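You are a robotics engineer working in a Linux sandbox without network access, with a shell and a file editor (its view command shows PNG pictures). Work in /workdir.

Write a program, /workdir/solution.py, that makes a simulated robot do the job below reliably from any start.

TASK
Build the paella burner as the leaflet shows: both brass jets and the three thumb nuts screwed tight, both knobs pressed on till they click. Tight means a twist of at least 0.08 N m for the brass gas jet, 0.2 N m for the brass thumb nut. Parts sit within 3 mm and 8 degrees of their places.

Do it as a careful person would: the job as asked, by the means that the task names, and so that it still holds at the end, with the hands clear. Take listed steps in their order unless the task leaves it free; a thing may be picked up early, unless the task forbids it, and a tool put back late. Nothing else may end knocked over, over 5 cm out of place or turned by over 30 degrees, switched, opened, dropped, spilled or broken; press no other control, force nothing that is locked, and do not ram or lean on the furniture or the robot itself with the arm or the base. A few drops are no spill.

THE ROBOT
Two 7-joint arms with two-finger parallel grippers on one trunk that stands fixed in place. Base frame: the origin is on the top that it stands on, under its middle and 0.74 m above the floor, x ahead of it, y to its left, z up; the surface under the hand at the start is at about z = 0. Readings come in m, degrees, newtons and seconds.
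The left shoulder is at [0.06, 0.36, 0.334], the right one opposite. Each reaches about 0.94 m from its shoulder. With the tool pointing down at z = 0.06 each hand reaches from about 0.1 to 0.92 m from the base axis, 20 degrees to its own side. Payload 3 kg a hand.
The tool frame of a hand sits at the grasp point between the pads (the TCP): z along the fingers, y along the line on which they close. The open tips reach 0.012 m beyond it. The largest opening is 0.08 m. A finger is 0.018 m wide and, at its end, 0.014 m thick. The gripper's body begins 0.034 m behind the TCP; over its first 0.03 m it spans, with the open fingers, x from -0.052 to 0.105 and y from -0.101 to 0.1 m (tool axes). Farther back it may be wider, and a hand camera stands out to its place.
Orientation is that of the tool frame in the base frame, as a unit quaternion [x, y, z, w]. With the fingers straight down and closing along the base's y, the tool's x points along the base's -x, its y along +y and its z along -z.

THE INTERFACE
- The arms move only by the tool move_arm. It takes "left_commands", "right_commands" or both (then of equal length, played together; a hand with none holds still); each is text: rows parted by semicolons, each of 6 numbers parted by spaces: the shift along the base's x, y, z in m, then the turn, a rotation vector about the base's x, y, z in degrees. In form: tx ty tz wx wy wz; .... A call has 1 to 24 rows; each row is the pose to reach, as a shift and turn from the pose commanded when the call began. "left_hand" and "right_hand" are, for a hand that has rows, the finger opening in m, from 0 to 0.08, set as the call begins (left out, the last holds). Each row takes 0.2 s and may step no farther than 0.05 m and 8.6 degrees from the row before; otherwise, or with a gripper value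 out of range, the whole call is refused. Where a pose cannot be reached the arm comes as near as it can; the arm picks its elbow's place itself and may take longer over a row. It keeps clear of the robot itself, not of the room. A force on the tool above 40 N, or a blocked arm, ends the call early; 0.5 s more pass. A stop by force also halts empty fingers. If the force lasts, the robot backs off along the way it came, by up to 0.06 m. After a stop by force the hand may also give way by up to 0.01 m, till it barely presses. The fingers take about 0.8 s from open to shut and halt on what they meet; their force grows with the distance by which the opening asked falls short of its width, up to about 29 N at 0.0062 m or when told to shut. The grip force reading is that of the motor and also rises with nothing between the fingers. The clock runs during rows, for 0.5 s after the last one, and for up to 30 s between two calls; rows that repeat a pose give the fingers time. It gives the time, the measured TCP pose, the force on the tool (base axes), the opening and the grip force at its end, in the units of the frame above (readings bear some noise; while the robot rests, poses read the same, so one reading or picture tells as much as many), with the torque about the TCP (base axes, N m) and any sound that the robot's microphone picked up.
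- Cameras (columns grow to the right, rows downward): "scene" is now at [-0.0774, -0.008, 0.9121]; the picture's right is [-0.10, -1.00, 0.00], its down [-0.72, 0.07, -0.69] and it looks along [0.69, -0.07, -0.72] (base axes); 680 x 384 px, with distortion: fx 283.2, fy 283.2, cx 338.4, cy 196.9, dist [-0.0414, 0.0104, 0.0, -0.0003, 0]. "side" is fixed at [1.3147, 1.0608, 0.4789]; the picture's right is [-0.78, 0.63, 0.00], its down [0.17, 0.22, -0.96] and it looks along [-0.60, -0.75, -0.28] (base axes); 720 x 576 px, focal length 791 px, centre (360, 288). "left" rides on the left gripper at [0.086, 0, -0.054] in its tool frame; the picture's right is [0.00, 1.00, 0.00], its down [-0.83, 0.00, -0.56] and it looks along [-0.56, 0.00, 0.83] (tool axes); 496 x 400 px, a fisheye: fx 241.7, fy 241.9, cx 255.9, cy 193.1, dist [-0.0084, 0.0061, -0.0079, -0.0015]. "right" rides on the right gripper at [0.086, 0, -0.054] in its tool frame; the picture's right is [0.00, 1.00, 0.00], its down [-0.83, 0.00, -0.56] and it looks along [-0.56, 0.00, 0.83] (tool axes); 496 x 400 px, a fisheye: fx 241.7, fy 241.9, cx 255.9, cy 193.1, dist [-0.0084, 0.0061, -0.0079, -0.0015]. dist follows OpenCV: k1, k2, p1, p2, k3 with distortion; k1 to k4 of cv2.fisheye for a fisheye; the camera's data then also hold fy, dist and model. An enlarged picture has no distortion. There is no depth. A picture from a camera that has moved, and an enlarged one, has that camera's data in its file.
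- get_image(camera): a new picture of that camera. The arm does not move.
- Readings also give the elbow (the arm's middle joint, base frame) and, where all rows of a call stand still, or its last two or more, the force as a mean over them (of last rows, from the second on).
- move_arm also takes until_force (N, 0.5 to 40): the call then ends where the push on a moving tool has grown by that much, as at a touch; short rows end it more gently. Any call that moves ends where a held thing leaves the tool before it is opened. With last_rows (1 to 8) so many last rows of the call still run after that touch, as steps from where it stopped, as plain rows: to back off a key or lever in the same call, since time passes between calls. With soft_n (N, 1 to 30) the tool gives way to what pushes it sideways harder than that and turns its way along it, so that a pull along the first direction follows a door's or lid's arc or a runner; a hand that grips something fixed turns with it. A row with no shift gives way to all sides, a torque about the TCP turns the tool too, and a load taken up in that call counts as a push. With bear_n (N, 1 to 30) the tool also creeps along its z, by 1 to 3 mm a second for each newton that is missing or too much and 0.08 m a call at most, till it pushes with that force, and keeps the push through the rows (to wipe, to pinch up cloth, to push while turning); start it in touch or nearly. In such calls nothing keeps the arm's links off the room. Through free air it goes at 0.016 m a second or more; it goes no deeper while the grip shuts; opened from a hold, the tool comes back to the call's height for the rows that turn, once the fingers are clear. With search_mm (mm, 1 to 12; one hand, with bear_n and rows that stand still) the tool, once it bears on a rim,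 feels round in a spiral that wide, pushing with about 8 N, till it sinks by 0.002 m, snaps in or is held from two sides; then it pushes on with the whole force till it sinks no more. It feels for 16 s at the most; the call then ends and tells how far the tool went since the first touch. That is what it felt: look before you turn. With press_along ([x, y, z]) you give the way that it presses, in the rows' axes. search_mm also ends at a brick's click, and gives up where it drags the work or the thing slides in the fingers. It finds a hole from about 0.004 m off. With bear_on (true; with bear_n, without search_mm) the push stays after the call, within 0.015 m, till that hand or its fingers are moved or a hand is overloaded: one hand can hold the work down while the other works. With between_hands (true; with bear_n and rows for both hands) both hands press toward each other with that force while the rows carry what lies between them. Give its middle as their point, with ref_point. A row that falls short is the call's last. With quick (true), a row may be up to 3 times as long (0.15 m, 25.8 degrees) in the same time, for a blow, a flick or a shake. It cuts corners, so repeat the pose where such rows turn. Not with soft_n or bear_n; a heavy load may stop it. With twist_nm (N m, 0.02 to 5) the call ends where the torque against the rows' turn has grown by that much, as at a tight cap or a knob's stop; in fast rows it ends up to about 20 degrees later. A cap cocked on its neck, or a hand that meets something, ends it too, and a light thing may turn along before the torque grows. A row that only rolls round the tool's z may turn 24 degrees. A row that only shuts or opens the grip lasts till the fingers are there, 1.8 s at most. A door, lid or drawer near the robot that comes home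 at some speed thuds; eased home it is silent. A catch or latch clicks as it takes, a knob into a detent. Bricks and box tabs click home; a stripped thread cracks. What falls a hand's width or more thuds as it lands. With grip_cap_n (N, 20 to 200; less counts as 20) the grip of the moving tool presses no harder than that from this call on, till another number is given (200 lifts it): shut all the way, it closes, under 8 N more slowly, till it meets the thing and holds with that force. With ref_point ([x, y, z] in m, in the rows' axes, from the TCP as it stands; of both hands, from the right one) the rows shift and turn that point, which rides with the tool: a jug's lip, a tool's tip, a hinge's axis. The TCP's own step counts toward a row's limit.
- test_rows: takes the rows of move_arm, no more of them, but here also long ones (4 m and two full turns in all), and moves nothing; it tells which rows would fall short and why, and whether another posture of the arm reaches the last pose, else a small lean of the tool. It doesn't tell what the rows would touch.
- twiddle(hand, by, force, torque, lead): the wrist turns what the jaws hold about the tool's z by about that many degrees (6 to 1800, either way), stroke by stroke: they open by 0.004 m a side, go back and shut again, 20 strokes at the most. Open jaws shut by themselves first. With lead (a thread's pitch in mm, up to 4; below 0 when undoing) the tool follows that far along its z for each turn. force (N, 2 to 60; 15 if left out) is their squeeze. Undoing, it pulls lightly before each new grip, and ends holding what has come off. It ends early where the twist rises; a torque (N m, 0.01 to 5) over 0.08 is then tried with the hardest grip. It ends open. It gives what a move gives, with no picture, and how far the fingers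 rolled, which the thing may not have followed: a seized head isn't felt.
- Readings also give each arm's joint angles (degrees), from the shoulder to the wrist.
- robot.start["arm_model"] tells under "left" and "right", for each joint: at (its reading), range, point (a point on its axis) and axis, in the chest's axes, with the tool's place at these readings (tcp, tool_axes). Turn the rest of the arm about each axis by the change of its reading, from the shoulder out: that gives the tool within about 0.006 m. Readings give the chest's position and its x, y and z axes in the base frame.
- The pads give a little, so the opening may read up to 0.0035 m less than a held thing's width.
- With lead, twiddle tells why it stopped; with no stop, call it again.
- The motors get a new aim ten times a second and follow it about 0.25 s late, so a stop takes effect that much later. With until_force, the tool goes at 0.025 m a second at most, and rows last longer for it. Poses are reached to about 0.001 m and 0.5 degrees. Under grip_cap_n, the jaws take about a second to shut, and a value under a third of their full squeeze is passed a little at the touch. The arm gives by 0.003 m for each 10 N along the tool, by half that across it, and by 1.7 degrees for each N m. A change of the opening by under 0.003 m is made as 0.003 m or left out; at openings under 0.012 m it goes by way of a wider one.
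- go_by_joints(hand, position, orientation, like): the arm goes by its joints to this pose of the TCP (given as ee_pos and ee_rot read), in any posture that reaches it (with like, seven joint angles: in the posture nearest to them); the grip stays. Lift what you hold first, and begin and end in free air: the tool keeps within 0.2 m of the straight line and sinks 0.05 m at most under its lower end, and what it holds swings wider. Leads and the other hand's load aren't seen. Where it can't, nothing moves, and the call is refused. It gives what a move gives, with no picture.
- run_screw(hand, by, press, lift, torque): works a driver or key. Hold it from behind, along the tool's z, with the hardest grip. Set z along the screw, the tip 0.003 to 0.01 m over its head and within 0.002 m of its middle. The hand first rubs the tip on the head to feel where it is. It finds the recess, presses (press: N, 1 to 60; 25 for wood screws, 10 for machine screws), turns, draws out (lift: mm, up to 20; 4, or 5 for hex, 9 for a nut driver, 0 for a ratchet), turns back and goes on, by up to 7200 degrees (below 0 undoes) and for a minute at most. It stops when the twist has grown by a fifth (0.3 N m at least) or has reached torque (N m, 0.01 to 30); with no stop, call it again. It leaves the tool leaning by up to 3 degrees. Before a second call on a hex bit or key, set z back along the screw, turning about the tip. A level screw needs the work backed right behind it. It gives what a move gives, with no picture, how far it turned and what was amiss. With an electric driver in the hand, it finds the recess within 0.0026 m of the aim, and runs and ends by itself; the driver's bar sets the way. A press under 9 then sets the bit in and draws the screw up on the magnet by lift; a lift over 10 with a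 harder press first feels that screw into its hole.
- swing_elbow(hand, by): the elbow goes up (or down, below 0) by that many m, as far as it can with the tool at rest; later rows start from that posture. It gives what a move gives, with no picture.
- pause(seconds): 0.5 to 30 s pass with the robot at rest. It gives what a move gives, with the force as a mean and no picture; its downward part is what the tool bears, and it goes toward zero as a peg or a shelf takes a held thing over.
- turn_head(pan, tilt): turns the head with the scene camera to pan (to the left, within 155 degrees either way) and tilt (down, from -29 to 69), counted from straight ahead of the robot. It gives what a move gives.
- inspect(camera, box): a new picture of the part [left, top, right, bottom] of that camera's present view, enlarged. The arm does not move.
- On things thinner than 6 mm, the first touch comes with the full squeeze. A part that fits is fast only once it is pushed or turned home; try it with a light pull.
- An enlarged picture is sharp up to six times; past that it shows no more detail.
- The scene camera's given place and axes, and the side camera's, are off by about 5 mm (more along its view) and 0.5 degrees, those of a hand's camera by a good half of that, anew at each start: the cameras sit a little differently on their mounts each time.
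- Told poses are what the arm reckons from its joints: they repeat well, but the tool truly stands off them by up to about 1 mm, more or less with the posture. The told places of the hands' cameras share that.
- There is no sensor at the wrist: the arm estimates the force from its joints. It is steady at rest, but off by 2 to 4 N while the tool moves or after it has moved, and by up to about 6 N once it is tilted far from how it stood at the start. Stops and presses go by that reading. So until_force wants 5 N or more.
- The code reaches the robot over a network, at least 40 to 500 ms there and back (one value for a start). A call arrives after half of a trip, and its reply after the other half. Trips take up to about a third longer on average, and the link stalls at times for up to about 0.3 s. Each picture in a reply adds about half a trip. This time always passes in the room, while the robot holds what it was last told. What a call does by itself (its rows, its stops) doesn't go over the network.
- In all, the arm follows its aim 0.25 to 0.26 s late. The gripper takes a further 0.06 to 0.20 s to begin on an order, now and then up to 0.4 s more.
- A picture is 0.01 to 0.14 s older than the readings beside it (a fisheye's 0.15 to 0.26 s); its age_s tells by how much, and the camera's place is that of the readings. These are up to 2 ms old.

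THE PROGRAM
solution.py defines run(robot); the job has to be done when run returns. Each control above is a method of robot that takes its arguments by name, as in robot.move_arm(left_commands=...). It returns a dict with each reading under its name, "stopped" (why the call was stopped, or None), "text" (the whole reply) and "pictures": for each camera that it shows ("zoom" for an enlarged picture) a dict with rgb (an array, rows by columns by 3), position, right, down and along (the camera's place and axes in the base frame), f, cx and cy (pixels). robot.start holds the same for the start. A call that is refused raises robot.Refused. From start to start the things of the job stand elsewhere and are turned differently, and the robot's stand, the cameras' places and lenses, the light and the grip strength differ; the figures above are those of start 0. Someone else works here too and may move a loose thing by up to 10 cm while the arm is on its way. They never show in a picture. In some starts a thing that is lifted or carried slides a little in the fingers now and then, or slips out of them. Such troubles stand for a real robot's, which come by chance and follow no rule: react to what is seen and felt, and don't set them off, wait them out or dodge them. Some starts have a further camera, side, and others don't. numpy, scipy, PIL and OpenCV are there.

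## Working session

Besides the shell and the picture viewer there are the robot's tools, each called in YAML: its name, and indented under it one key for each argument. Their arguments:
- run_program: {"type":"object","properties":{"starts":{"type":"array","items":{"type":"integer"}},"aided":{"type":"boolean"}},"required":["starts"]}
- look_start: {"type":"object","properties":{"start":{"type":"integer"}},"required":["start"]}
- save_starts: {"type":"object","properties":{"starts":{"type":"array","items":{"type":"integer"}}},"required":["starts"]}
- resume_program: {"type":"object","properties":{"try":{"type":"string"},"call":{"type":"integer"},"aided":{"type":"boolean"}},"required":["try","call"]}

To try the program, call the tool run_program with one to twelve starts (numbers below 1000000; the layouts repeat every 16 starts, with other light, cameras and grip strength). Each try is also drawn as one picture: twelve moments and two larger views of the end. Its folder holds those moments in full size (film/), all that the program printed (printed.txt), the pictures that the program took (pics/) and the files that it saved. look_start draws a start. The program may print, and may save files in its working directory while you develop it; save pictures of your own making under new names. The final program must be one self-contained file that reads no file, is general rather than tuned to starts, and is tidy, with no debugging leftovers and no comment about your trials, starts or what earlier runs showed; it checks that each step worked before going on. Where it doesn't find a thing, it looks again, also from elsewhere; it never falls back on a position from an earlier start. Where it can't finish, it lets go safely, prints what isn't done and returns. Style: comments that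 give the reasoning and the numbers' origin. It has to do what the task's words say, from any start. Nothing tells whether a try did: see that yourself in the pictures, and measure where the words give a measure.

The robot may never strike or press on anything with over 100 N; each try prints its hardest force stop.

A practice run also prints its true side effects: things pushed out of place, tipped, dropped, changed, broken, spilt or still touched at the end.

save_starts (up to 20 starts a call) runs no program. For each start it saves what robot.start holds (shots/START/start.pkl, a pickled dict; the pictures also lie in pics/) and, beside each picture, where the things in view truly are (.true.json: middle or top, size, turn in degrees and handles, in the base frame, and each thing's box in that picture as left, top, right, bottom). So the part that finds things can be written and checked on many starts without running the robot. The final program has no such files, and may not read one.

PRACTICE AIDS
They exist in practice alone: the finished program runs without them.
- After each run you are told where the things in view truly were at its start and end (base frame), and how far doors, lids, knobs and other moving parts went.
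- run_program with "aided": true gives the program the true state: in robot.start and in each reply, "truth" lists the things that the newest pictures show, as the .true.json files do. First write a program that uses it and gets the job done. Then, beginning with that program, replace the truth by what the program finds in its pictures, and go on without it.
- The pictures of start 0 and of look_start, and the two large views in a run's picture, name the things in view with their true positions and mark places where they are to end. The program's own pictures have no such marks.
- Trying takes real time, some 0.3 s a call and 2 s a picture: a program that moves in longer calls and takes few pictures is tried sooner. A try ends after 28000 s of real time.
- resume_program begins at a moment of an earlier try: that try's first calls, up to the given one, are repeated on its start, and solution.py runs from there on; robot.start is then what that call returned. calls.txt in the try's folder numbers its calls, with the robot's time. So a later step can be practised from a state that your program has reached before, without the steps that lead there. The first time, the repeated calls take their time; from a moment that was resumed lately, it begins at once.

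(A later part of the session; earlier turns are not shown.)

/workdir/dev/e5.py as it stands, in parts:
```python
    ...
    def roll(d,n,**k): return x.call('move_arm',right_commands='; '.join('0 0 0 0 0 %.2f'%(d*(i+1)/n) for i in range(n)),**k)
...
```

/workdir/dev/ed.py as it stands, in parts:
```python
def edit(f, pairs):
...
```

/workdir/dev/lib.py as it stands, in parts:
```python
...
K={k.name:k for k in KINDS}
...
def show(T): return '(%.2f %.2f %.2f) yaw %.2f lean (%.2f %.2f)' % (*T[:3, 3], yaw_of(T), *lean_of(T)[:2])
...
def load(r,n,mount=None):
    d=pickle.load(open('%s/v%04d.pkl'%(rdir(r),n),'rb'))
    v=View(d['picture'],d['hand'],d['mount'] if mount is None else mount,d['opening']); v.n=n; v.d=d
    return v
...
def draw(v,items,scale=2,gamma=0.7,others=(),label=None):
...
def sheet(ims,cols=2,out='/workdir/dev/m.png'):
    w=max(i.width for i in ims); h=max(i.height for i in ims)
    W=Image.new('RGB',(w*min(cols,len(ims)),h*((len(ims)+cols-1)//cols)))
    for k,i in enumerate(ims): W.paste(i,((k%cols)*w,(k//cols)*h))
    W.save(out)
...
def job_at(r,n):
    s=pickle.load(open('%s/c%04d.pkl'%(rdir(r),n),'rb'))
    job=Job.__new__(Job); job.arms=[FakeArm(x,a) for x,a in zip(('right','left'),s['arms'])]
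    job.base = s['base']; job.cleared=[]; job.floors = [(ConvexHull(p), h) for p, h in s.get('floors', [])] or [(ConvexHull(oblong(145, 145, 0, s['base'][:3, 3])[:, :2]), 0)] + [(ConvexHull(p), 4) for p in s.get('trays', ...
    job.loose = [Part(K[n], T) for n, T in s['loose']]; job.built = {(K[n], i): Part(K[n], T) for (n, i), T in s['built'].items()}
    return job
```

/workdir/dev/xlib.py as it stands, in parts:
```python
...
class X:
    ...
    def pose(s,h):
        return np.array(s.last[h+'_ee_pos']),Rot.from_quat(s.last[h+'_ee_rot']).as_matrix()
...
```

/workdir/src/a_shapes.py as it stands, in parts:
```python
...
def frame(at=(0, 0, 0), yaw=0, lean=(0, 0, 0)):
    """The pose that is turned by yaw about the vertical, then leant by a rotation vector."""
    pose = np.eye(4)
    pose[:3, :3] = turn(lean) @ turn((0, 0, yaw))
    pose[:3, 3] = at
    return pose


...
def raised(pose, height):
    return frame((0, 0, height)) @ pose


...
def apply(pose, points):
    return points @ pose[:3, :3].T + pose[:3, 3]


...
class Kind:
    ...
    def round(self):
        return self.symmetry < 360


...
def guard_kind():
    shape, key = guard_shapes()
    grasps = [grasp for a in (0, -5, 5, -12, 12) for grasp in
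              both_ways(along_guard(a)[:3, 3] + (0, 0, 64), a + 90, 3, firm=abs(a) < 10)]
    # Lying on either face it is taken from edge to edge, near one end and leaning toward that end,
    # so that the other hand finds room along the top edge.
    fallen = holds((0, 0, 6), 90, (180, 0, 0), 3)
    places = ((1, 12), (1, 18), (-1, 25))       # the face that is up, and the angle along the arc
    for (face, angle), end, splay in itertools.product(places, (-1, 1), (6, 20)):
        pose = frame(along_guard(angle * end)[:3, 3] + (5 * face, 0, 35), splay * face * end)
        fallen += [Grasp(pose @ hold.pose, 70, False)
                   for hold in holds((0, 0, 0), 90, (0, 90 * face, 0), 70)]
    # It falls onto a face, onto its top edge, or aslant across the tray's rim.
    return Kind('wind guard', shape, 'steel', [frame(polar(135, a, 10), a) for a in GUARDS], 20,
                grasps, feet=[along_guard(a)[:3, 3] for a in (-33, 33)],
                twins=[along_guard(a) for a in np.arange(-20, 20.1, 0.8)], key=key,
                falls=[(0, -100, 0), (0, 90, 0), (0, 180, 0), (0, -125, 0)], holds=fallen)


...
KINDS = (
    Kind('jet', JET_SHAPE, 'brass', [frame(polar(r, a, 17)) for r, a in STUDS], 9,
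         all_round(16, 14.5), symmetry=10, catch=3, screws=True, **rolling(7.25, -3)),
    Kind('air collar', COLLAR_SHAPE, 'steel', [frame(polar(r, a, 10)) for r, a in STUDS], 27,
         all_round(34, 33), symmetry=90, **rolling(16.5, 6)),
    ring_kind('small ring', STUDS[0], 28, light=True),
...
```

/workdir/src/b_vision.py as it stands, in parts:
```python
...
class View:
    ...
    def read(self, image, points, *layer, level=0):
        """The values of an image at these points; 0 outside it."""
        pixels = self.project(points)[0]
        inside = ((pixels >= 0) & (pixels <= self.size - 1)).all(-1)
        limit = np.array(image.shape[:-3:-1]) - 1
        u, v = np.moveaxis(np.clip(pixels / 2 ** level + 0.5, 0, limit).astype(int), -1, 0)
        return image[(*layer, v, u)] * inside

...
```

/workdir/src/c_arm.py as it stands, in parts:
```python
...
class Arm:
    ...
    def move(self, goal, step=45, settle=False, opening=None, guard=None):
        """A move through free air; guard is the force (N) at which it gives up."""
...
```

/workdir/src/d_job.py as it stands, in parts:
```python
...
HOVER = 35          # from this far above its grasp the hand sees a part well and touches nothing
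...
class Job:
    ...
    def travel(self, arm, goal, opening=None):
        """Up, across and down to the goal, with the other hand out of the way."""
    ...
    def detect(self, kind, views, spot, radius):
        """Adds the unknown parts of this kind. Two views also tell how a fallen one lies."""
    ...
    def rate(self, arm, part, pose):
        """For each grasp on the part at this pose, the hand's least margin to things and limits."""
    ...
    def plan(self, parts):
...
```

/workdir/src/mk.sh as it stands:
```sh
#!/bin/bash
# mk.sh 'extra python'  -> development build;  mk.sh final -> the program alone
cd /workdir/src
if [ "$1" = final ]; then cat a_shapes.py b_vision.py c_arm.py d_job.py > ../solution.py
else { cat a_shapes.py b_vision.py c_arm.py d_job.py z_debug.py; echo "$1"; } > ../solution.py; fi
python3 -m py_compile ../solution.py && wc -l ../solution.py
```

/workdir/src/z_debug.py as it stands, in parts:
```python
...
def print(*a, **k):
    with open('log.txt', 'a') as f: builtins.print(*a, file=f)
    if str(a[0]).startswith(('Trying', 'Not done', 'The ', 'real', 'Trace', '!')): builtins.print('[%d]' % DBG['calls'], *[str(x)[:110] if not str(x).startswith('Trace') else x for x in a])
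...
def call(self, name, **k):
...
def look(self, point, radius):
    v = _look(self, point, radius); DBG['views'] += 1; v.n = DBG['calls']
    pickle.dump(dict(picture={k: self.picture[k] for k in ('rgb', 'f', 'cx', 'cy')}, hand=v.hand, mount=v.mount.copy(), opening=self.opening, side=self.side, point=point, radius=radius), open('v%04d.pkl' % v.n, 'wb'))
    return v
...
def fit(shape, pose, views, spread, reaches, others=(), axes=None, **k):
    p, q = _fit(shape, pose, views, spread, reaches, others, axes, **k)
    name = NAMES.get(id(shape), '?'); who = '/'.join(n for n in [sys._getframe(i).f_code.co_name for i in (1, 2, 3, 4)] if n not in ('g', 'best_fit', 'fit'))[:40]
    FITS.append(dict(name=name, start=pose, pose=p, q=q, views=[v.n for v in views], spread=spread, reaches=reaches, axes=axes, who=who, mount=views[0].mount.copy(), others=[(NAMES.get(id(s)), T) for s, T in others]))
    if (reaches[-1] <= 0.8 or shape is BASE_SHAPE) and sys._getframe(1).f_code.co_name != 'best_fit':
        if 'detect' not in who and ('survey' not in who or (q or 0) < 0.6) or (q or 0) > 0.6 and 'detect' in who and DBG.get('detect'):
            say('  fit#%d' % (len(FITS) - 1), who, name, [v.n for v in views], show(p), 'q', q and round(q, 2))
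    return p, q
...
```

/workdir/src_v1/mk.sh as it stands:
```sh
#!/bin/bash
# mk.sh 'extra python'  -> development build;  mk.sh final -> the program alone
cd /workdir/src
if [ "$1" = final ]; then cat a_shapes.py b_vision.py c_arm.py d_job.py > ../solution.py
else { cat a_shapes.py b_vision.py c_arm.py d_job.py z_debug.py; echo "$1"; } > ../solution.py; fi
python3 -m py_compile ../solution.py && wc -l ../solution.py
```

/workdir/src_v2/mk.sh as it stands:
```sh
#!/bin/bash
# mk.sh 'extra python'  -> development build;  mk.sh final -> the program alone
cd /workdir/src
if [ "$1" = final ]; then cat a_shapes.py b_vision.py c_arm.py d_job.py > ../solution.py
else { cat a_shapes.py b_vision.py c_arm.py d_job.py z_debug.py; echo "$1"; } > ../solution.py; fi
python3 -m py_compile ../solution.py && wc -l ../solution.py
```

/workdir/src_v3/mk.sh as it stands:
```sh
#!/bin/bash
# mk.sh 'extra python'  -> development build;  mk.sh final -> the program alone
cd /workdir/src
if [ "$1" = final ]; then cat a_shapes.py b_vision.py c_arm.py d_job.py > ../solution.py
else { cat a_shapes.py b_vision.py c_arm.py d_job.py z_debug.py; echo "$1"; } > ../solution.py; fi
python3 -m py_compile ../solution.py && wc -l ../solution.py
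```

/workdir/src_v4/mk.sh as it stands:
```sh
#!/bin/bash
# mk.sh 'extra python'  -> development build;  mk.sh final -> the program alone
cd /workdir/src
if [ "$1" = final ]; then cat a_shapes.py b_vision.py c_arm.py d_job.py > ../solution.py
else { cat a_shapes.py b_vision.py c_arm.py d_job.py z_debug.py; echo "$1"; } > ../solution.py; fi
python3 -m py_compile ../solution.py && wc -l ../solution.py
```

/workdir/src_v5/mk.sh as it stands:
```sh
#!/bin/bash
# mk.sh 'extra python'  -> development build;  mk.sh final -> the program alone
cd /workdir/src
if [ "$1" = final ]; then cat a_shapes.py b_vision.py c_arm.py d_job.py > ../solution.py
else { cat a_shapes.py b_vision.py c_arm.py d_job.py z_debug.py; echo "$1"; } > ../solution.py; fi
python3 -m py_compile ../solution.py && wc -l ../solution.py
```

```bash
cd /workdir; cat > dev/x13.py <<'E'
exec(open('/workdir/dev/lib.py').read())
V=[load('037_start13',n) for n in (904,906)]
k=K['wind guard']; best=[]
for sgn in (1,-1):
  for tilt in range(40,141,10):
    for yaw in (4,184):
        T=frame(yaw=yaw)@frame(lean=(0,sgn*tilt,0)) if False else frame(yaw=yaw)@frame((0,0,0),0,(0,sgn*tilt,0))
        T=frame(np.array((377,296,25))-apply(T,k.shape.middle))@T
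        p,q=fit(k.shape,T,V,[4,4,4,6,6,6],(8,5,3,1.5,1,.7),axes=T)
        best.append((q or 0,sgn*tilt,yaw,p))
best.sort(key=lambda b:-b[0])
for q,t,y,p in best[:5]: print(round(q,2),t,y,show(p),apply(p,k.shape.middle),p[2,:3],apply(p,k.shape.corners)[:,2].min())
for s in k.stances: print(s[2,:3], apply(s,k.shape.middle))
sheet([draw(v,[(k.shape,best[0][3])],1) for v in V])
E
python3 dev/x13.py
```

```text
0.81 130 184 (413.34 299.19 23.32) yaw 179.30 lean (6.28 -108.23) [375.93 296.06  25.23] [-0.95 -0.07 -0.32] -0.5473137434185915
0.81 120 184 (413.35 299.22 23.07) yaw 179.17 lean (6.24 -108.04) [375.95 296.07  25.1 ] [-0.95 -0.07 -0.31] -0.6047409203364715
0.78 110 184 (413.37 299.27 22.84) yaw 179.22 lean (6.31 -107.80) [375.98 296.1   25.02] [-0.95 -0.07 -0.31] -0.5638236183156451
0.77 100 184 (413.36 299.30 22.68) yaw 179.22 lean (6.33 -107.66) [375.98 296.11  24.95] [-0.95 -0.07 -0.31] -0.5629497719694747
0.76 90 184 (413.35 299.33 22.49) yaw 179.19 lean (6.33 -107.48) [375.98 296.13  24.87] [-0.95 -0.07 -0.3 ] -0.5623837752433545
[0. 0. 1.] [ 0.  0. 35.]
[ 0.98  0.   -0.17] [ 0.  0. 14.]
[-1.  0.  0.] [ 0.    0.   15.24]
[-0.  0. -1.] [ 0.  0. 35.]
[ 0.82  0.   -0.57] [ 0.    0.   25.35]
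```

View /workdir/dev/m.png

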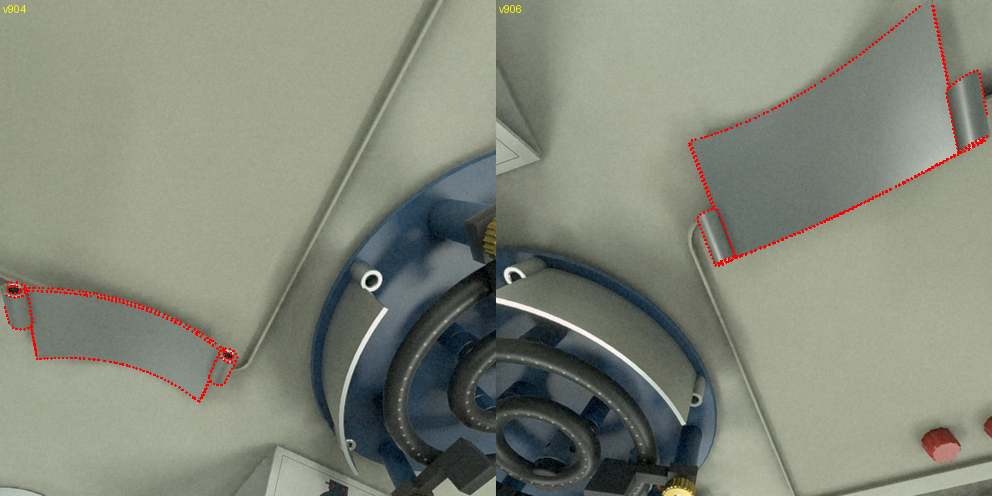

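```bash
cd /workdir; cat dev/ed.py; cat > dev/x14.py <<'E'
exec(open('/workdir/dev/lib.py').read())
job=job_at('033_start13',881)
V=[load('037_start13',n) for n in (904,906)]
k=K['wind guard']
t=time.time(); job.detect(k,V,V[0].d['point'],180); print(time.time()-t)
P=[p for p in job.loose if p.kind is k]
for p in P: print(show(p.pose),p.quality,p.fallen)
pl=job.plan(P); print(pl and (pl.merit,pl.arm.side,pl.seat,pl.onward is not None,show(P[0].pose@pl.grasp.pose)))
E
python3 - <<'E'
exec(open('/workdir/dev/ed.py').read())
edit('a_shapes.py',[("""                falls=[(0, -100, 0), (0, 90, 0), (0, 180, 0), (0, -125, 0)], holds=fallen)""","""                falls=[(0, lean, 0) for lean in (-100, 90, 180, -125, 108)], holds=fallen)""")])
E
python3 dev/x14.py
```

```text
def edit(f, pairs):
    s=open('/workdir/src/'+f).read()
    for a,b in pairs:
        if isinstance(a,tuple):
            i=s.index(a[0]); j=s.index(a[1],i); s=s[:i]+b+s[j:]; continue
        assert s.count(a)==1,(f,a,s.count(a))
        s=s.replace(a,b)
    open('/workdir/src/'+f,'w').write(s)
89.12469053268433
(413.36 299.27 22.80) yaw 179.16 lean (6.28 -107.78) 0.781190019193858 True
None
```

```bash
cd /workdir/src; ./mk.sh "RESUME='/workdir/runs/033_start13/c0881.pkl'"
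```

```text
1834 ../solution.py
```

resume_program:
  try: "033_start13"
  call: 881
  aided: true

```text
start 13: the program ran to its end; ended at 2293 s after 131 calls; force stops 0; side effects: none; picture: runs/038_start13/film.png
truly, at the start (base frame, m): paella burner base middle [0.521, 0.024, 0.045], turned 88.0 degrees; air collar middle [0.657, -0.26, 0.022], turned 90.0 degrees; small burner ring middle [0.506, -0.286, 0.019], turned -30.0 degrees; air collar middle [0.657, -0.195, 0.022], turned 90.0 degrees; large burner ring middle [0.506, -0.284, 0.019], turned 30.0 degrees; iron pan rest middle [0.597, 0.276, 0.022], turned 90.0 degrees; wind guard middle [0.539, 0.297, 0.039], turned 90.0 degrees; iron pan rest middle [0.597, 0.398, 0.022], turned 90.0 degrees; wind guard middle [0.484, 0.297, 0.039], turned 90.0 degrees; iron pan rest middle [0.657, 0.276, 0.022], turned 90.0 degrees; wind guard middle [0.429, 0.297, 0.039], turned 90.0 degrees; brass gas jet middle [0.657, -0.375, 0.014], turned 90.0 degrees; red gas knob middle [0.657, 0.365, 0.015], turned 90.0 degrees; brass gas jet middle [0.657, -0.32, 0.014], turned 90.0 degrees; red gas knob middle [0.657, 0.427, 0.015], turned 90.0 degrees; brass thumb nut middle [0.543, 0.427, 0.012], turned 90.0 degrees
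truly, at the end (base frame, m): paella burner base middle [0.521, 0.024, 0.045], turned 88.0 degrees; air collar middle [0.571, 0.067, 0.028], turned 180.0 degrees; small burner ring middle [0.496, 0.023, 0.05], turned -32.0 degrees; air collar middle [0.528, 0.004, 0.028], turned 102.0 degrees; large burner ring middle [0.496, 0.027, 0.05], turned 28.0 degrees; iron pan rest middle [0.401, 0.027, 0.083], turned 179.0 degrees; wind guard middle [0.436, 0.131, 0.045], turned 29.0 degrees; iron pan rest middle [0.542, 0.104, 0.083], turned 58.0 degrees; wind guard middle [0.615, 0.022, 0.045], turned -91.0 degrees; iron pan rest middle [0.538, -0.057, 0.083], turned -61.0 degrees; wind guard middle [0.431, -0.079, 0.045], turned 148.0 degrees; red gas knob middle [0.669, 0.055, 0.047], turned 70.0 degrees; red gas knob middle [0.667, -0.015, 0.047], turned 31.0 degrees; brass thumb nut middle [0.558, 0.128, 0.085], turned -87.0 degrees; brass thumb nut middle [0.372, 0.028, 0.085], turned 177.0 degrees; brass thumb nut middle [0.552, -0.083, 0.085], turned 108.0 degrees
[911] Trying again: no hand could take a wind guard as it lay.
[1012] The burner is built.
[1012] real time 899 cpu 473 views 37 t 2293
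```

```bash
cd /workdir/src; ls ../runs/036_start1/c*.pkl | tail -2; tail -3 ../runs/036_start1/calls.txt | cut -c1-200; grep -n "checkpoint fetch wind guard" ../runs/033_start13/log.txt | head -1; cat > probe.txt <<'E'
def _probe(job, name, torques):
    kind = [k for k in KINDS if k.name == name][0]
    for seat in range(len(kind.seats)):
        part = job.built[kind, seat]; pose = job.base @ part.pose
        ways = [(m, arm, g) for arm in job.arms for m, g in zip(np.min([np.roll(job.rate(arm, part, pose), k) for k in range(7)], axis=0), kind.grasps)]
        m, arm, g = max(ways, key=lambda w: w[0]); hand = pose @ g.pose; mid = apply(pose, kind.shape.middle)
        def angle():
            job.travel(arm, raised(hand, HOVER), opening=g.wide)
            r = arm.call('get_image', camera=arm.side)
            t = [x for x in r['truth'] if 'middle' in x and norm(1000 * np.array(x['middle']) - mid) < 5 and name.split()[-1] in x['name']]
            return [(x['middle'], {k: v for k, v in x.items() if 'turn' in k}) for x in t]
        print('!', name, seat, 'before', angle())
        for tq in torques:
            arm.move(hand, step=4, settle=True, guard=10)
            r = arm.call('twiddle', hand=arm.side, by=40, force=30, torque=tq, lead=1); arm.aim = arm.pose; arm.asked = None
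            builtins.print(tq, [l[:230] for l in r['text'].split('\n') if l and not l.startswith(('stops so far', 'left', 'right', 'chest', 'head', 't:'))])
            arm.move(raised(arm.aim, HOVER), step=5)
            print('!', name, seat, 'after', tq, angle())
E
./mk.sh "$(cat probe.txt)
RESUME='/workdir/runs/036_start1/c0297.pkl'
Job.build = lambda job: _probe(job, 'jet', (0.08, 0.12))"
```

```text
../runs/036_start1/c0294.pkl
../runs/036_start1/c0297.pkl
295 565.8 s move_arm
296 566.1 s inspect
297 566.5 s inspect
277:[698 1252s] == checkpoint fetch wind guard
1853 ../solution.py
```

resume_program:
  try: "036_start1"
  call: 297
  aided: true

```text
start 1: the program ran to its end; ended at 581 s after 5 calls; force stops 0; side effects: none; picture: runs/039_start1/film.png
truly, at the start (base frame, m): paella burner base middle [0.525, -0.075, 0.045], turned 90.0 degrees; air collar middle [0.657, -0.36, 0.022], turned 90.0 degrees; small burner ring middle [0.506, -0.386, 0.019], turned -30.0 degrees; air collar middle [0.657, -0.295, 0.022], turned 90.0 degrees; large burner ring middle [0.506, -0.384, 0.019], turned 30.0 degrees; iron pan rest middle [0.599, 0.178, 0.022], turned 90.0 degrees; wind guard middle [0.541, 0.199, 0.039], turned 90.0 degrees; iron pan rest middle [0.599, 0.3, 0.022], turned 90.0 degrees; wind guard middle [0.486, 0.199, 0.039], turned 90.0 degrees; iron pan rest middle [0.659, 0.178, 0.022], turned 90.0 degrees; wind guard middle [0.431, 0.199, 0.039], turned 90.0 degrees; brass gas jet middle [0.657, -0.475, 0.014], turned 90.0 degrees; red gas knob middle [0.659, 0.267, 0.015], turned 90.0 degrees; brass gas jet middle [0.657, -0.42, 0.014], turned 90.0 degrees; red gas knob middle [0.659, 0.329, 0.015], turned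 90.0 degrees; brass thumb nut middle [0.545, 0.329, 0.012], turned 90.0 degrees
truly, at the end (base frame, m): paella burner base middle [0.525, -0.075, 0.045], turned 90.0 degrees; air collar middle [0.657, -0.36, 0.022], turned 90.0 degrees; small burner ring middle [0.506, -0.386, 0.019], turned -30.0 degrees; air collar middle [0.657, -0.295, 0.022], turned 90.0 degrees; large burner ring middle [0.506, -0.383, 0.019], turned 30.0 degrees; iron pan rest middle [0.599, 0.178, 0.022], turned 90.0 degrees; wind guard middle [0.541, 0.199, 0.039], turned 90.0 degrees; iron pan rest middle [0.599, 0.3, 0.022], turned 90.0 degrees; wind guard middle [0.486, 0.199, 0.039], turned 90.0 degrees; iron pan rest middle [0.659, 0.178, 0.022], turned 90.0 degrees; wind guard middle [0.431, 0.199, 0.039], turned 90.0 degrees; brass gas jet middle [0.574, -0.031, 0.027], turned 176.0 degrees; red gas knob middle [0.659, 0.267, 0.015], turned 90.0 degrees; brass gas jet middle [0.532, -0.095, 0.027], turned 108.0 degrees; red gas knob middle [0.659, 0.329, 0.015], turned 90.0 degrees; brass thumb nut middle [0.545, 0.329, 0.012], turned 90.0 degrees
[302] Traceback (most recent call last):
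  File "solution.py", line 1827, in run
    try: _run(robot)
         ~~~~^^^^^^^
  File "solution.py", line 1686, in run
    job.build()
    ~~~~~~~~~^^
  File "solution.py", line 1853, in <lambda>
    Job.build = lambda job: _probe(job, 'jet', (0.08, 0.12))
                            ~~~~~~^^^^^^^^^^^^^^^^^^^^^^^^^^
  File "solution.py", line 1845, in _probe
    print('!', name, seat, 'before', angle())
                                     ~~~~~^^
  File "solution.py", line 1842, in angle
    r = arm.call('get_image', camera=arm.side)
  File "solution.py", line 1713, in call
    say(name, s, {a: b for a, b in k.items() if 'commands' not in a}, show(self.pose), 'w %.1f' % self.opening, 'F', r[s + '_wrist_force'], 'T', r[s + '_wrist_torque'], extra)
                                                                                                                     ~^^^^^^^^^^^^^^^^^^^^
KeyError: 'left_wrist_force'

[302] real time 12 cpu 2 views 0 t 580
```

```bash
cd /workdir/src; sed -i "s/r = arm.call('get_image', camera=arm.side)/r = arm.robot.get_image(camera=arm.side)/" probe.txt; python3 - <<'E'
import json,glob
f=sorted(glob.glob('/workdir/shots/*/pics/*scene.true.json')+glob.glob('/workdir/start0/pics/*.true.json'))[:1]
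print(f); d=json.load(open(f[0])); print(str(d)[:600])
E
./mk.sh "$(cat probe.txt)
RESUME='/workdir/runs/036_start1/c0297.pkl'
Job.build = lambda job: _probe(job, 'jet', (0.08, 0.12))"
```

```text
['/workdir/shots/0/pics/000_scene.true.json']
{'time_s': 0.0, 'things': [{'name': 'paella burner base', 'centre': [0.536, 0.034, 0.045], 'size': [0.292, 0.346, 0.089], 'yaw': 90.0, 'tilt': 0, 'foot_top_z': [0.0, 0.089], 'box': [271, 207, 351, 291]}, {'name': 'air collar', 'centre': [0.657, -0.26, 0.022], 'size': [0.033, 0.033, 0.037], 'yaw': 90.0, 'tilt': 0, 'foot_top_z': [0.004, 0.041], 'box': [378, 208, 387, 220]}, {'name': 'small burner ring', 'centre': [0.506, -0.286, 0.019], 'size': [0.104, 0.098, 0.03], 'yaw': -30.0, 'tilt': 0, 'foot_top_z': [0.004, 0.034], 'box': [384, 233, 410, 257]}, {'name': 'air collar', 'centre': [0.657, -0.19
1853 ../solution.py
```

```bash
cd /workdir/src; python3 - <<'E'
s=open('probe.txt').read()
s=s.replace("""t = [x for x in r['truth'] if 'middle' in x and norm(1000 * np.array(x['middle']) - mid) < 5 and name.split()[-1] in x['name']]""","""T = r['truth']; T = T['things'] if isinstance(T, dict) else T
            t = [x for x in T if 'centre' in x and norm(1000 * np.array(x['centre']) - mid) < 5 and name.split()[-1] in x['name']]""")
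s=s.replace("""[(x['middle'], {k: v for k, v in x.items() if 'turn' in k}) for x in t]""","""[(x['centre'], x['yaw']) for x in t]""")
open('probe.txt','w').write(s)
E
./mk.sh "$(cat probe.txt)
RESUME='/workdir/runs/036_start1/c0297.pkl'
Job.build = lambda job: _probe(job, 'jet', (0.08, 0.12))"
```

```text
1854 ../solution.py
```

resume_program:
  try: "036_start1"
  call: 297
  aided: true

```text
start 1: the program ran to its end; ended at 674 s after 32 calls; force stops 0; side effects: none; picture: runs/040_start1/film.png
truly, at the start (base frame, m): paella burner base middle [0.525, -0.075, 0.045], turned 90.0 degrees; air collar middle [0.657, -0.36, 0.022], turned 90.0 degrees; small burner ring middle [0.506, -0.386, 0.019], turned -30.0 degrees; air collar middle [0.657, -0.295, 0.022], turned 90.0 degrees; large burner ring middle [0.506, -0.384, 0.019], turned 30.0 degrees; iron pan rest middle [0.599, 0.178, 0.022], turned 90.0 degrees; wind guard middle [0.541, 0.199, 0.039], turned 90.0 degrees; iron pan rest middle [0.599, 0.3, 0.022], turned 90.0 degrees; wind guard middle [0.486, 0.199, 0.039], turned 90.0 degrees; iron pan rest middle [0.659, 0.178, 0.022], turned 90.0 degrees; wind guard middle [0.431, 0.199, 0.039], turned 90.0 degrees; brass gas jet middle [0.657, -0.475, 0.014], turned 90.0 degrees; red gas knob middle [0.659, 0.267, 0.015], turned 90.0 degrees; brass gas jet middle [0.657, -0.42, 0.014], turned 90.0 degrees; red gas knob middle [0.659, 0.329, 0.015], turned 90.0 degrees; brass thumb nut middle [0.545, 0.329, 0.012], turned 90.0 degrees
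truly, at the end (base frame, m): paella burner base middle [0.525, -0.075, 0.045], turned 90.0 degrees; air collar middle [0.657, -0.36, 0.022], turned 90.0 degrees; small burner ring middle [0.506, -0.386, 0.019], turned -30.0 degrees; air collar middle [0.657, -0.295, 0.022], turned 90.0 degrees; large burner ring middle [0.506, -0.383, 0.019], turned 30.0 degrees; iron pan rest middle [0.599, 0.178, 0.022], turned 90.0 degrees; wind guard middle [0.541, 0.199, 0.039], turned 90.0 degrees; iron pan rest middle [0.599, 0.3, 0.022], turned 90.0 degrees; wind guard middle [0.486, 0.199, 0.039], turned 90.0 degrees; iron pan rest middle [0.659, 0.178, 0.022], turned 90.0 degrees; wind guard middle [0.431, 0.199, 0.039], turned 90.0 degrees; brass gas jet middle [0.574, -0.031, 0.027], turned 176.0 degrees; red gas knob middle [0.659, 0.267, 0.015], turned 90.0 degrees; brass gas jet middle [0.532, -0.095, 0.027], turned 108.0 degrees; red gas knob middle [0.659, 0.329, 0.015], turned 90.0 degrees; brass thumb nut middle [0.545, 0.329, 0.012], turned 90.0 degrees
[301] ! jet 0 before [([0.532, -0.095, 0.027], 108.0)]
0.08 ['fingers rolled: 0.0', 'strokes: 2', 'stopped: the twist at the wrist rose to the torque asked for']
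[305] ! jet 0 after 0.08 [([0.532, -0.095, 0.027], 108.0)]
0.12 ['fingers rolled: 2.0', 'strokes: 2', 'stopped: the twist at the wrist rose to the torque asked for']
[309] ! jet 0 after 0.12 [([0.532, -0.095, 0.027], 108.0)]
[313] ! jet 1 before [([0.574, -0.031, 0.027], 176.0)]
0.08 ['fingers rolled: 1.0', 'strokes: 2', 'stopped: the twist at the wrist rose to the torque asked for']
[317] ! jet 1 after 0.08 [([0.574, -0.031, 0.027], 177.0)]
0.12 ['fingers rolled: 1.0', 'strokes: 2', 'stopped: the twist at the wrist rose to the torque asked for']
[321] ! jet 1 after 0.12 [([0.574, -0.031, 0.027], 176.0)]
[323] Not done: 2 x air collar, 1 x small ring, 1 x large ring, 3 x pan rest, 3 x thumb nut, 3 x wind guard, 2 x kno
[323] real time 111 cpu 2 views 0 t 674
```

```bash
cd /workdir/src; ./mk.sh "$(cat probe.txt)
RESUME='/workdir/runs/033_start13/c0698.pkl'
Job.build = lambda job: _probe(job, 'thumb nut', (0.2, 0.27))"
```

```text
1854 ../solution.py
```

resume_program:
  try: "033_start13"
  call: 698
  aided: true

```text
start 13: the program ran to its end; ended at 1391 s after 39 calls; force stops 0; side effects: none; picture: runs/041_start13/film.png
truly, at the start (base frame, m): paella burner base middle [0.521, 0.024, 0.045], turned 88.0 degrees; air collar middle [0.657, -0.26, 0.022], turned 90.0 degrees; small burner ring middle [0.506, -0.286, 0.019], turned -30.0 degrees; air collar middle [0.657, -0.195, 0.022], turned 90.0 degrees; large burner ring middle [0.506, -0.284, 0.019], turned 30.0 degrees; iron pan rest middle [0.597, 0.276, 0.022], turned 90.0 degrees; wind guard middle [0.539, 0.297, 0.039], turned 90.0 degrees; iron pan rest middle [0.597, 0.398, 0.022], turned 90.0 degrees; wind guard middle [0.484, 0.297, 0.039], turned 90.0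 degrees; iron pan rest middle [0.657, 0.276, 0.022], turned 90.0 degrees; wind guard middle [0.429, 0.297, 0.039], turned 90.0 degrees; brass gas jet middle [0.657, -0.375, 0.014], turned 90.0 degrees; red gas knob middle [0.657, 0.365, 0.015], turned 90.0 degrees; brass gas jet middle [0.657, -0.32, 0.014], turned 90.0 degrees; red gas knob middle [0.657, 0.427, 0.015], turned 90.0 degrees; brass thumb nut middle [0.543, 0.427, 0.012], turned 90.0 degrees
truly, at the end (base frame, m): paella burner base middle [0.521, 0.024, 0.045], turned 88.0 degrees; air collar middle [0.571, 0.067, 0.028], turned 180.0 degrees; small burner ring middle [0.496, 0.023, 0.05], turned -32.0 degrees; air collar middle [0.528, 0.004, 0.028], turned 102.0 degrees; large burner ring middle [0.496, 0.027, 0.05], turned 28.0 degrees; iron pan rest middle [0.401, 0.028, 0.083], turned 179.0 degrees; wind guard middle [0.539, 0.297, 0.039], turned 90.0 degrees; iron pan rest middle [0.542, 0.104, 0.083], turned 58.0 degrees; wind guard middle [0.484, 0.297, 0.039], turned 90.0 degrees; iron pan rest middle [0.538, -0.057, 0.083], turned -61.0 degrees; wind guard middle [0.429, 0.297, 0.039], turned 90.0 degrees; brass gas jet middle [0.528, 0.004, 0.027], turned 84.0 degrees; red gas knob middle [0.657, 0.365, 0.015], turned 90.0 degrees; brass gas jet middle [0.571, 0.066, 0.027], turned 160.0 degrees; red gas knob middle [0.657, 0.427, 0.015], turned 90.0 degrees; brass thumb nut middle [0.558, 0.128, 0.085], turned -87.0 degrees
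[699] ! thumb nut 0 before []
0.2 ['fingers rolled: 22.0', 'strokes: 2', 'stopped: the twist at the wrist rose to the torque asked for']
[703] ! thumb nut 0 after 0.2 []
0.27 ['fingers rolled: 40.0', 'strokes: 1']
[707] ! thumb nut 0 after 0.27 []
[709] ! thumb nut 1 before [([0.558, 0.128, 0.085], -87.0)]
0.2 ['fingers rolled: 21.0', 'strokes: 2', 'stopped: the twist at the wrist rose to the torque asked for']
[713] ! thumb nut 1 after 0.2 [([0.558, 0.128, 0.085], -87.0)]
0.27 ['fingers rolled: 21.0', 'strokes: 2', 'stopped: the twist at the wrist rose to the torque asked for']
[717] ! thumb nut 1 after 0.27 [([0.558, 0.128, 0.085], -87.0)]
[719] ! thumb nut 2 before []
0.2 ['fingers rolled: 12.0', 'strokes: 2', 'stopped: the twist at the wrist rose to the torque asked for']
[723] ! thumb nut 2 after 0.2 []
0.27 ['fingers rolled: 11.0', 'strokes: 2', 'stopped: the twist at the wrist rose to the torque asked for']
[727] ! thumb nut 2 after 0.27 []
[728] Not done: 3 x wind guard, 2 x knob
[728] real time 300 cpu 3 views 0 t 1390
```

```bash
cd /workdir/src; python3 - <<'E'
s=open('probe.txt').read()
s=s.replace("""r = arm.robot.get_image(camera=arm.side)""","""seen = []; c = arm.call; arm.call = lambda *a, **k: seen.append(c(*a, **k)) or seen[-1]; arm.look(mid, 20); del arm.call; r = seen[-1]""")
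s=s.replace("""return [(x['centre'], x['yaw']) for x in t]""","""return [(x['centre'], x['yaw']) for x in t] or len(T)""")
open('probe.txt','w').write(s)
E
./mk.sh "$(cat probe.txt)
RESUME='/workdir/runs/033_start13/c0698.pkl'
Job.build = lambda job: _probe(job, 'thumb nut', (0.2, 0.27))"
```

```text
1854 ../solution.py
```

resume_program:
  try: "033_start13"
  call: 698
  aided: true

```text
start 13: the program ran to its end; ended at 1402 s after 39 calls; force stops 0; side effects: none; picture: runs/042_start13/film.png
truly, at the start (base frame, m): paella burner base middle [0.521, 0.024, 0.045], turned 88.0 degrees; air collar middle [0.657, -0.26, 0.022], turned 90.0 degrees; small burner ring middle [0.506, -0.286, 0.019], turned -30.0 degrees; air collar middle [0.657, -0.195, 0.022], turned 90.0 degrees; large burner ring middle [0.506, -0.284, 0.019], turned 30.0 degrees; iron pan rest middle [0.597, 0.276, 0.022], turned 90.0 degrees; wind guard middle [0.539, 0.297, 0.039], turned 90.0 degrees; iron pan rest middle [0.597, 0.398, 0.022], turned 90.0 degrees; wind guard middle [0.484, 0.297, 0.039], turned 90.0 degrees; iron pan rest middle [0.657, 0.276, 0.022], turned 90.0 degrees; wind guard middle [0.429, 0.297, 0.039], turned 90.0 degrees; brass gas jet middle [0.657, -0.375, 0.014], turned 90.0 degrees; red gas knob middle [0.657, 0.365, 0.015], turned 90.0 degrees; brass gas jet middle [0.657, -0.32, 0.014], turned 90.0 degrees; red gas knob middle [0.657, 0.427, 0.015], turned 90.0 degrees; brass thumb nut middle [0.543, 0.427, 0.012], turned 90.0 degrees
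truly, at the end (base frame, m): paella burner base middle [0.521, 0.024, 0.045], turned 88.0 degrees; air collar middle [0.571, 0.067, 0.028], turned 180.0 degrees; small burner ring middle [0.496, 0.023, 0.05], turned -32.0 degrees; air collar middle [0.528, 0.004, 0.028], turned 102.0 degrees; large burner ring middle [0.496, 0.027, 0.05], turned 28.0 degrees; iron pan rest middle [0.401, 0.027, 0.083], turned 179.0 degrees; wind guard middle [0.539, 0.297, 0.039], turned 90.0 degrees; iron pan rest middle [0.542, 0.104, 0.083], turned 58.0 degrees; wind guard middle [0.484, 0.297, 0.039], turned 90.0 degrees; iron pan rest middle [0.538, -0.057, 0.083], turned -61.0 degrees; wind guard middle [0.429, 0.297, 0.039], turned 90.0 degrees; red gas knob middle [0.657, 0.365, 0.015], turned 90.0 degrees; red gas knob middle [0.657, 0.427, 0.015], turned 90.0 degrees; brass thumb nut middle [0.558, 0.128, 0.085], turned -87.0 degrees; brass thumb nut middle [0.372, 0.028, 0.085], turned 176.0 degrees; brass thumb nut middle [0.552, -0.083, 0.085], turned 107.0 degrees
[700] ! thumb nut 0 before [([0.552, -0.083, 0.085], 108.0)]
0.2 ['fingers rolled: 40.0', 'strokes: 2']
[705] ! thumb nut 0 after 0.2 [([0.552, -0.083, 0.085], 107.0)]
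0.27 ['fingers rolled: 22.0', 'strokes: 2', 'stopped: the twist at the wrist rose to the torque asked for']
[710] ! thumb nut 0 after 0.27 [([0.552, -0.083, 0.085], 107.0)]
[713] ! thumb nut 1 before [([0.558, 0.128, 0.085], -87.0)]
0.2 ['fingers rolled: 1.0', 'strokes: 2', 'stopped: the twist at the wrist rose to the torque asked for']
[718] ! thumb nut 1 after 0.2 [([0.558, 0.128, 0.085], -87.0)]
0.27 ['fingers rolled: 21.0', 'strokes: 2', 'stopped: the twist at the wrist rose to the torque asked for']
[723] ! thumb nut 1 after 0.27 [([0.558, 0.128, 0.085], -87.0)]
[726] ! thumb nut 2 before [([0.372, 0.028, 0.085], 177.0)]
0.2 ['fingers rolled: 11.0', 'strokes: 2', 'stopped: the twist at the wrist rose to the torque asked for']
[731] ! thumb nut 2 after 0.2 [([0.372, 0.028, 0.085], 177.0)]
0.27 ['fingers rolled: 40.0', 'strokes: 2']
[736] ! thumb nut 2 after 0.27 [([0.372, 0.028, 0.085], 176.0)]
[737] Not done: 3 x wind guard, 2 x knob
[737] real time 293 cpu 2 views 9 t 1402
```

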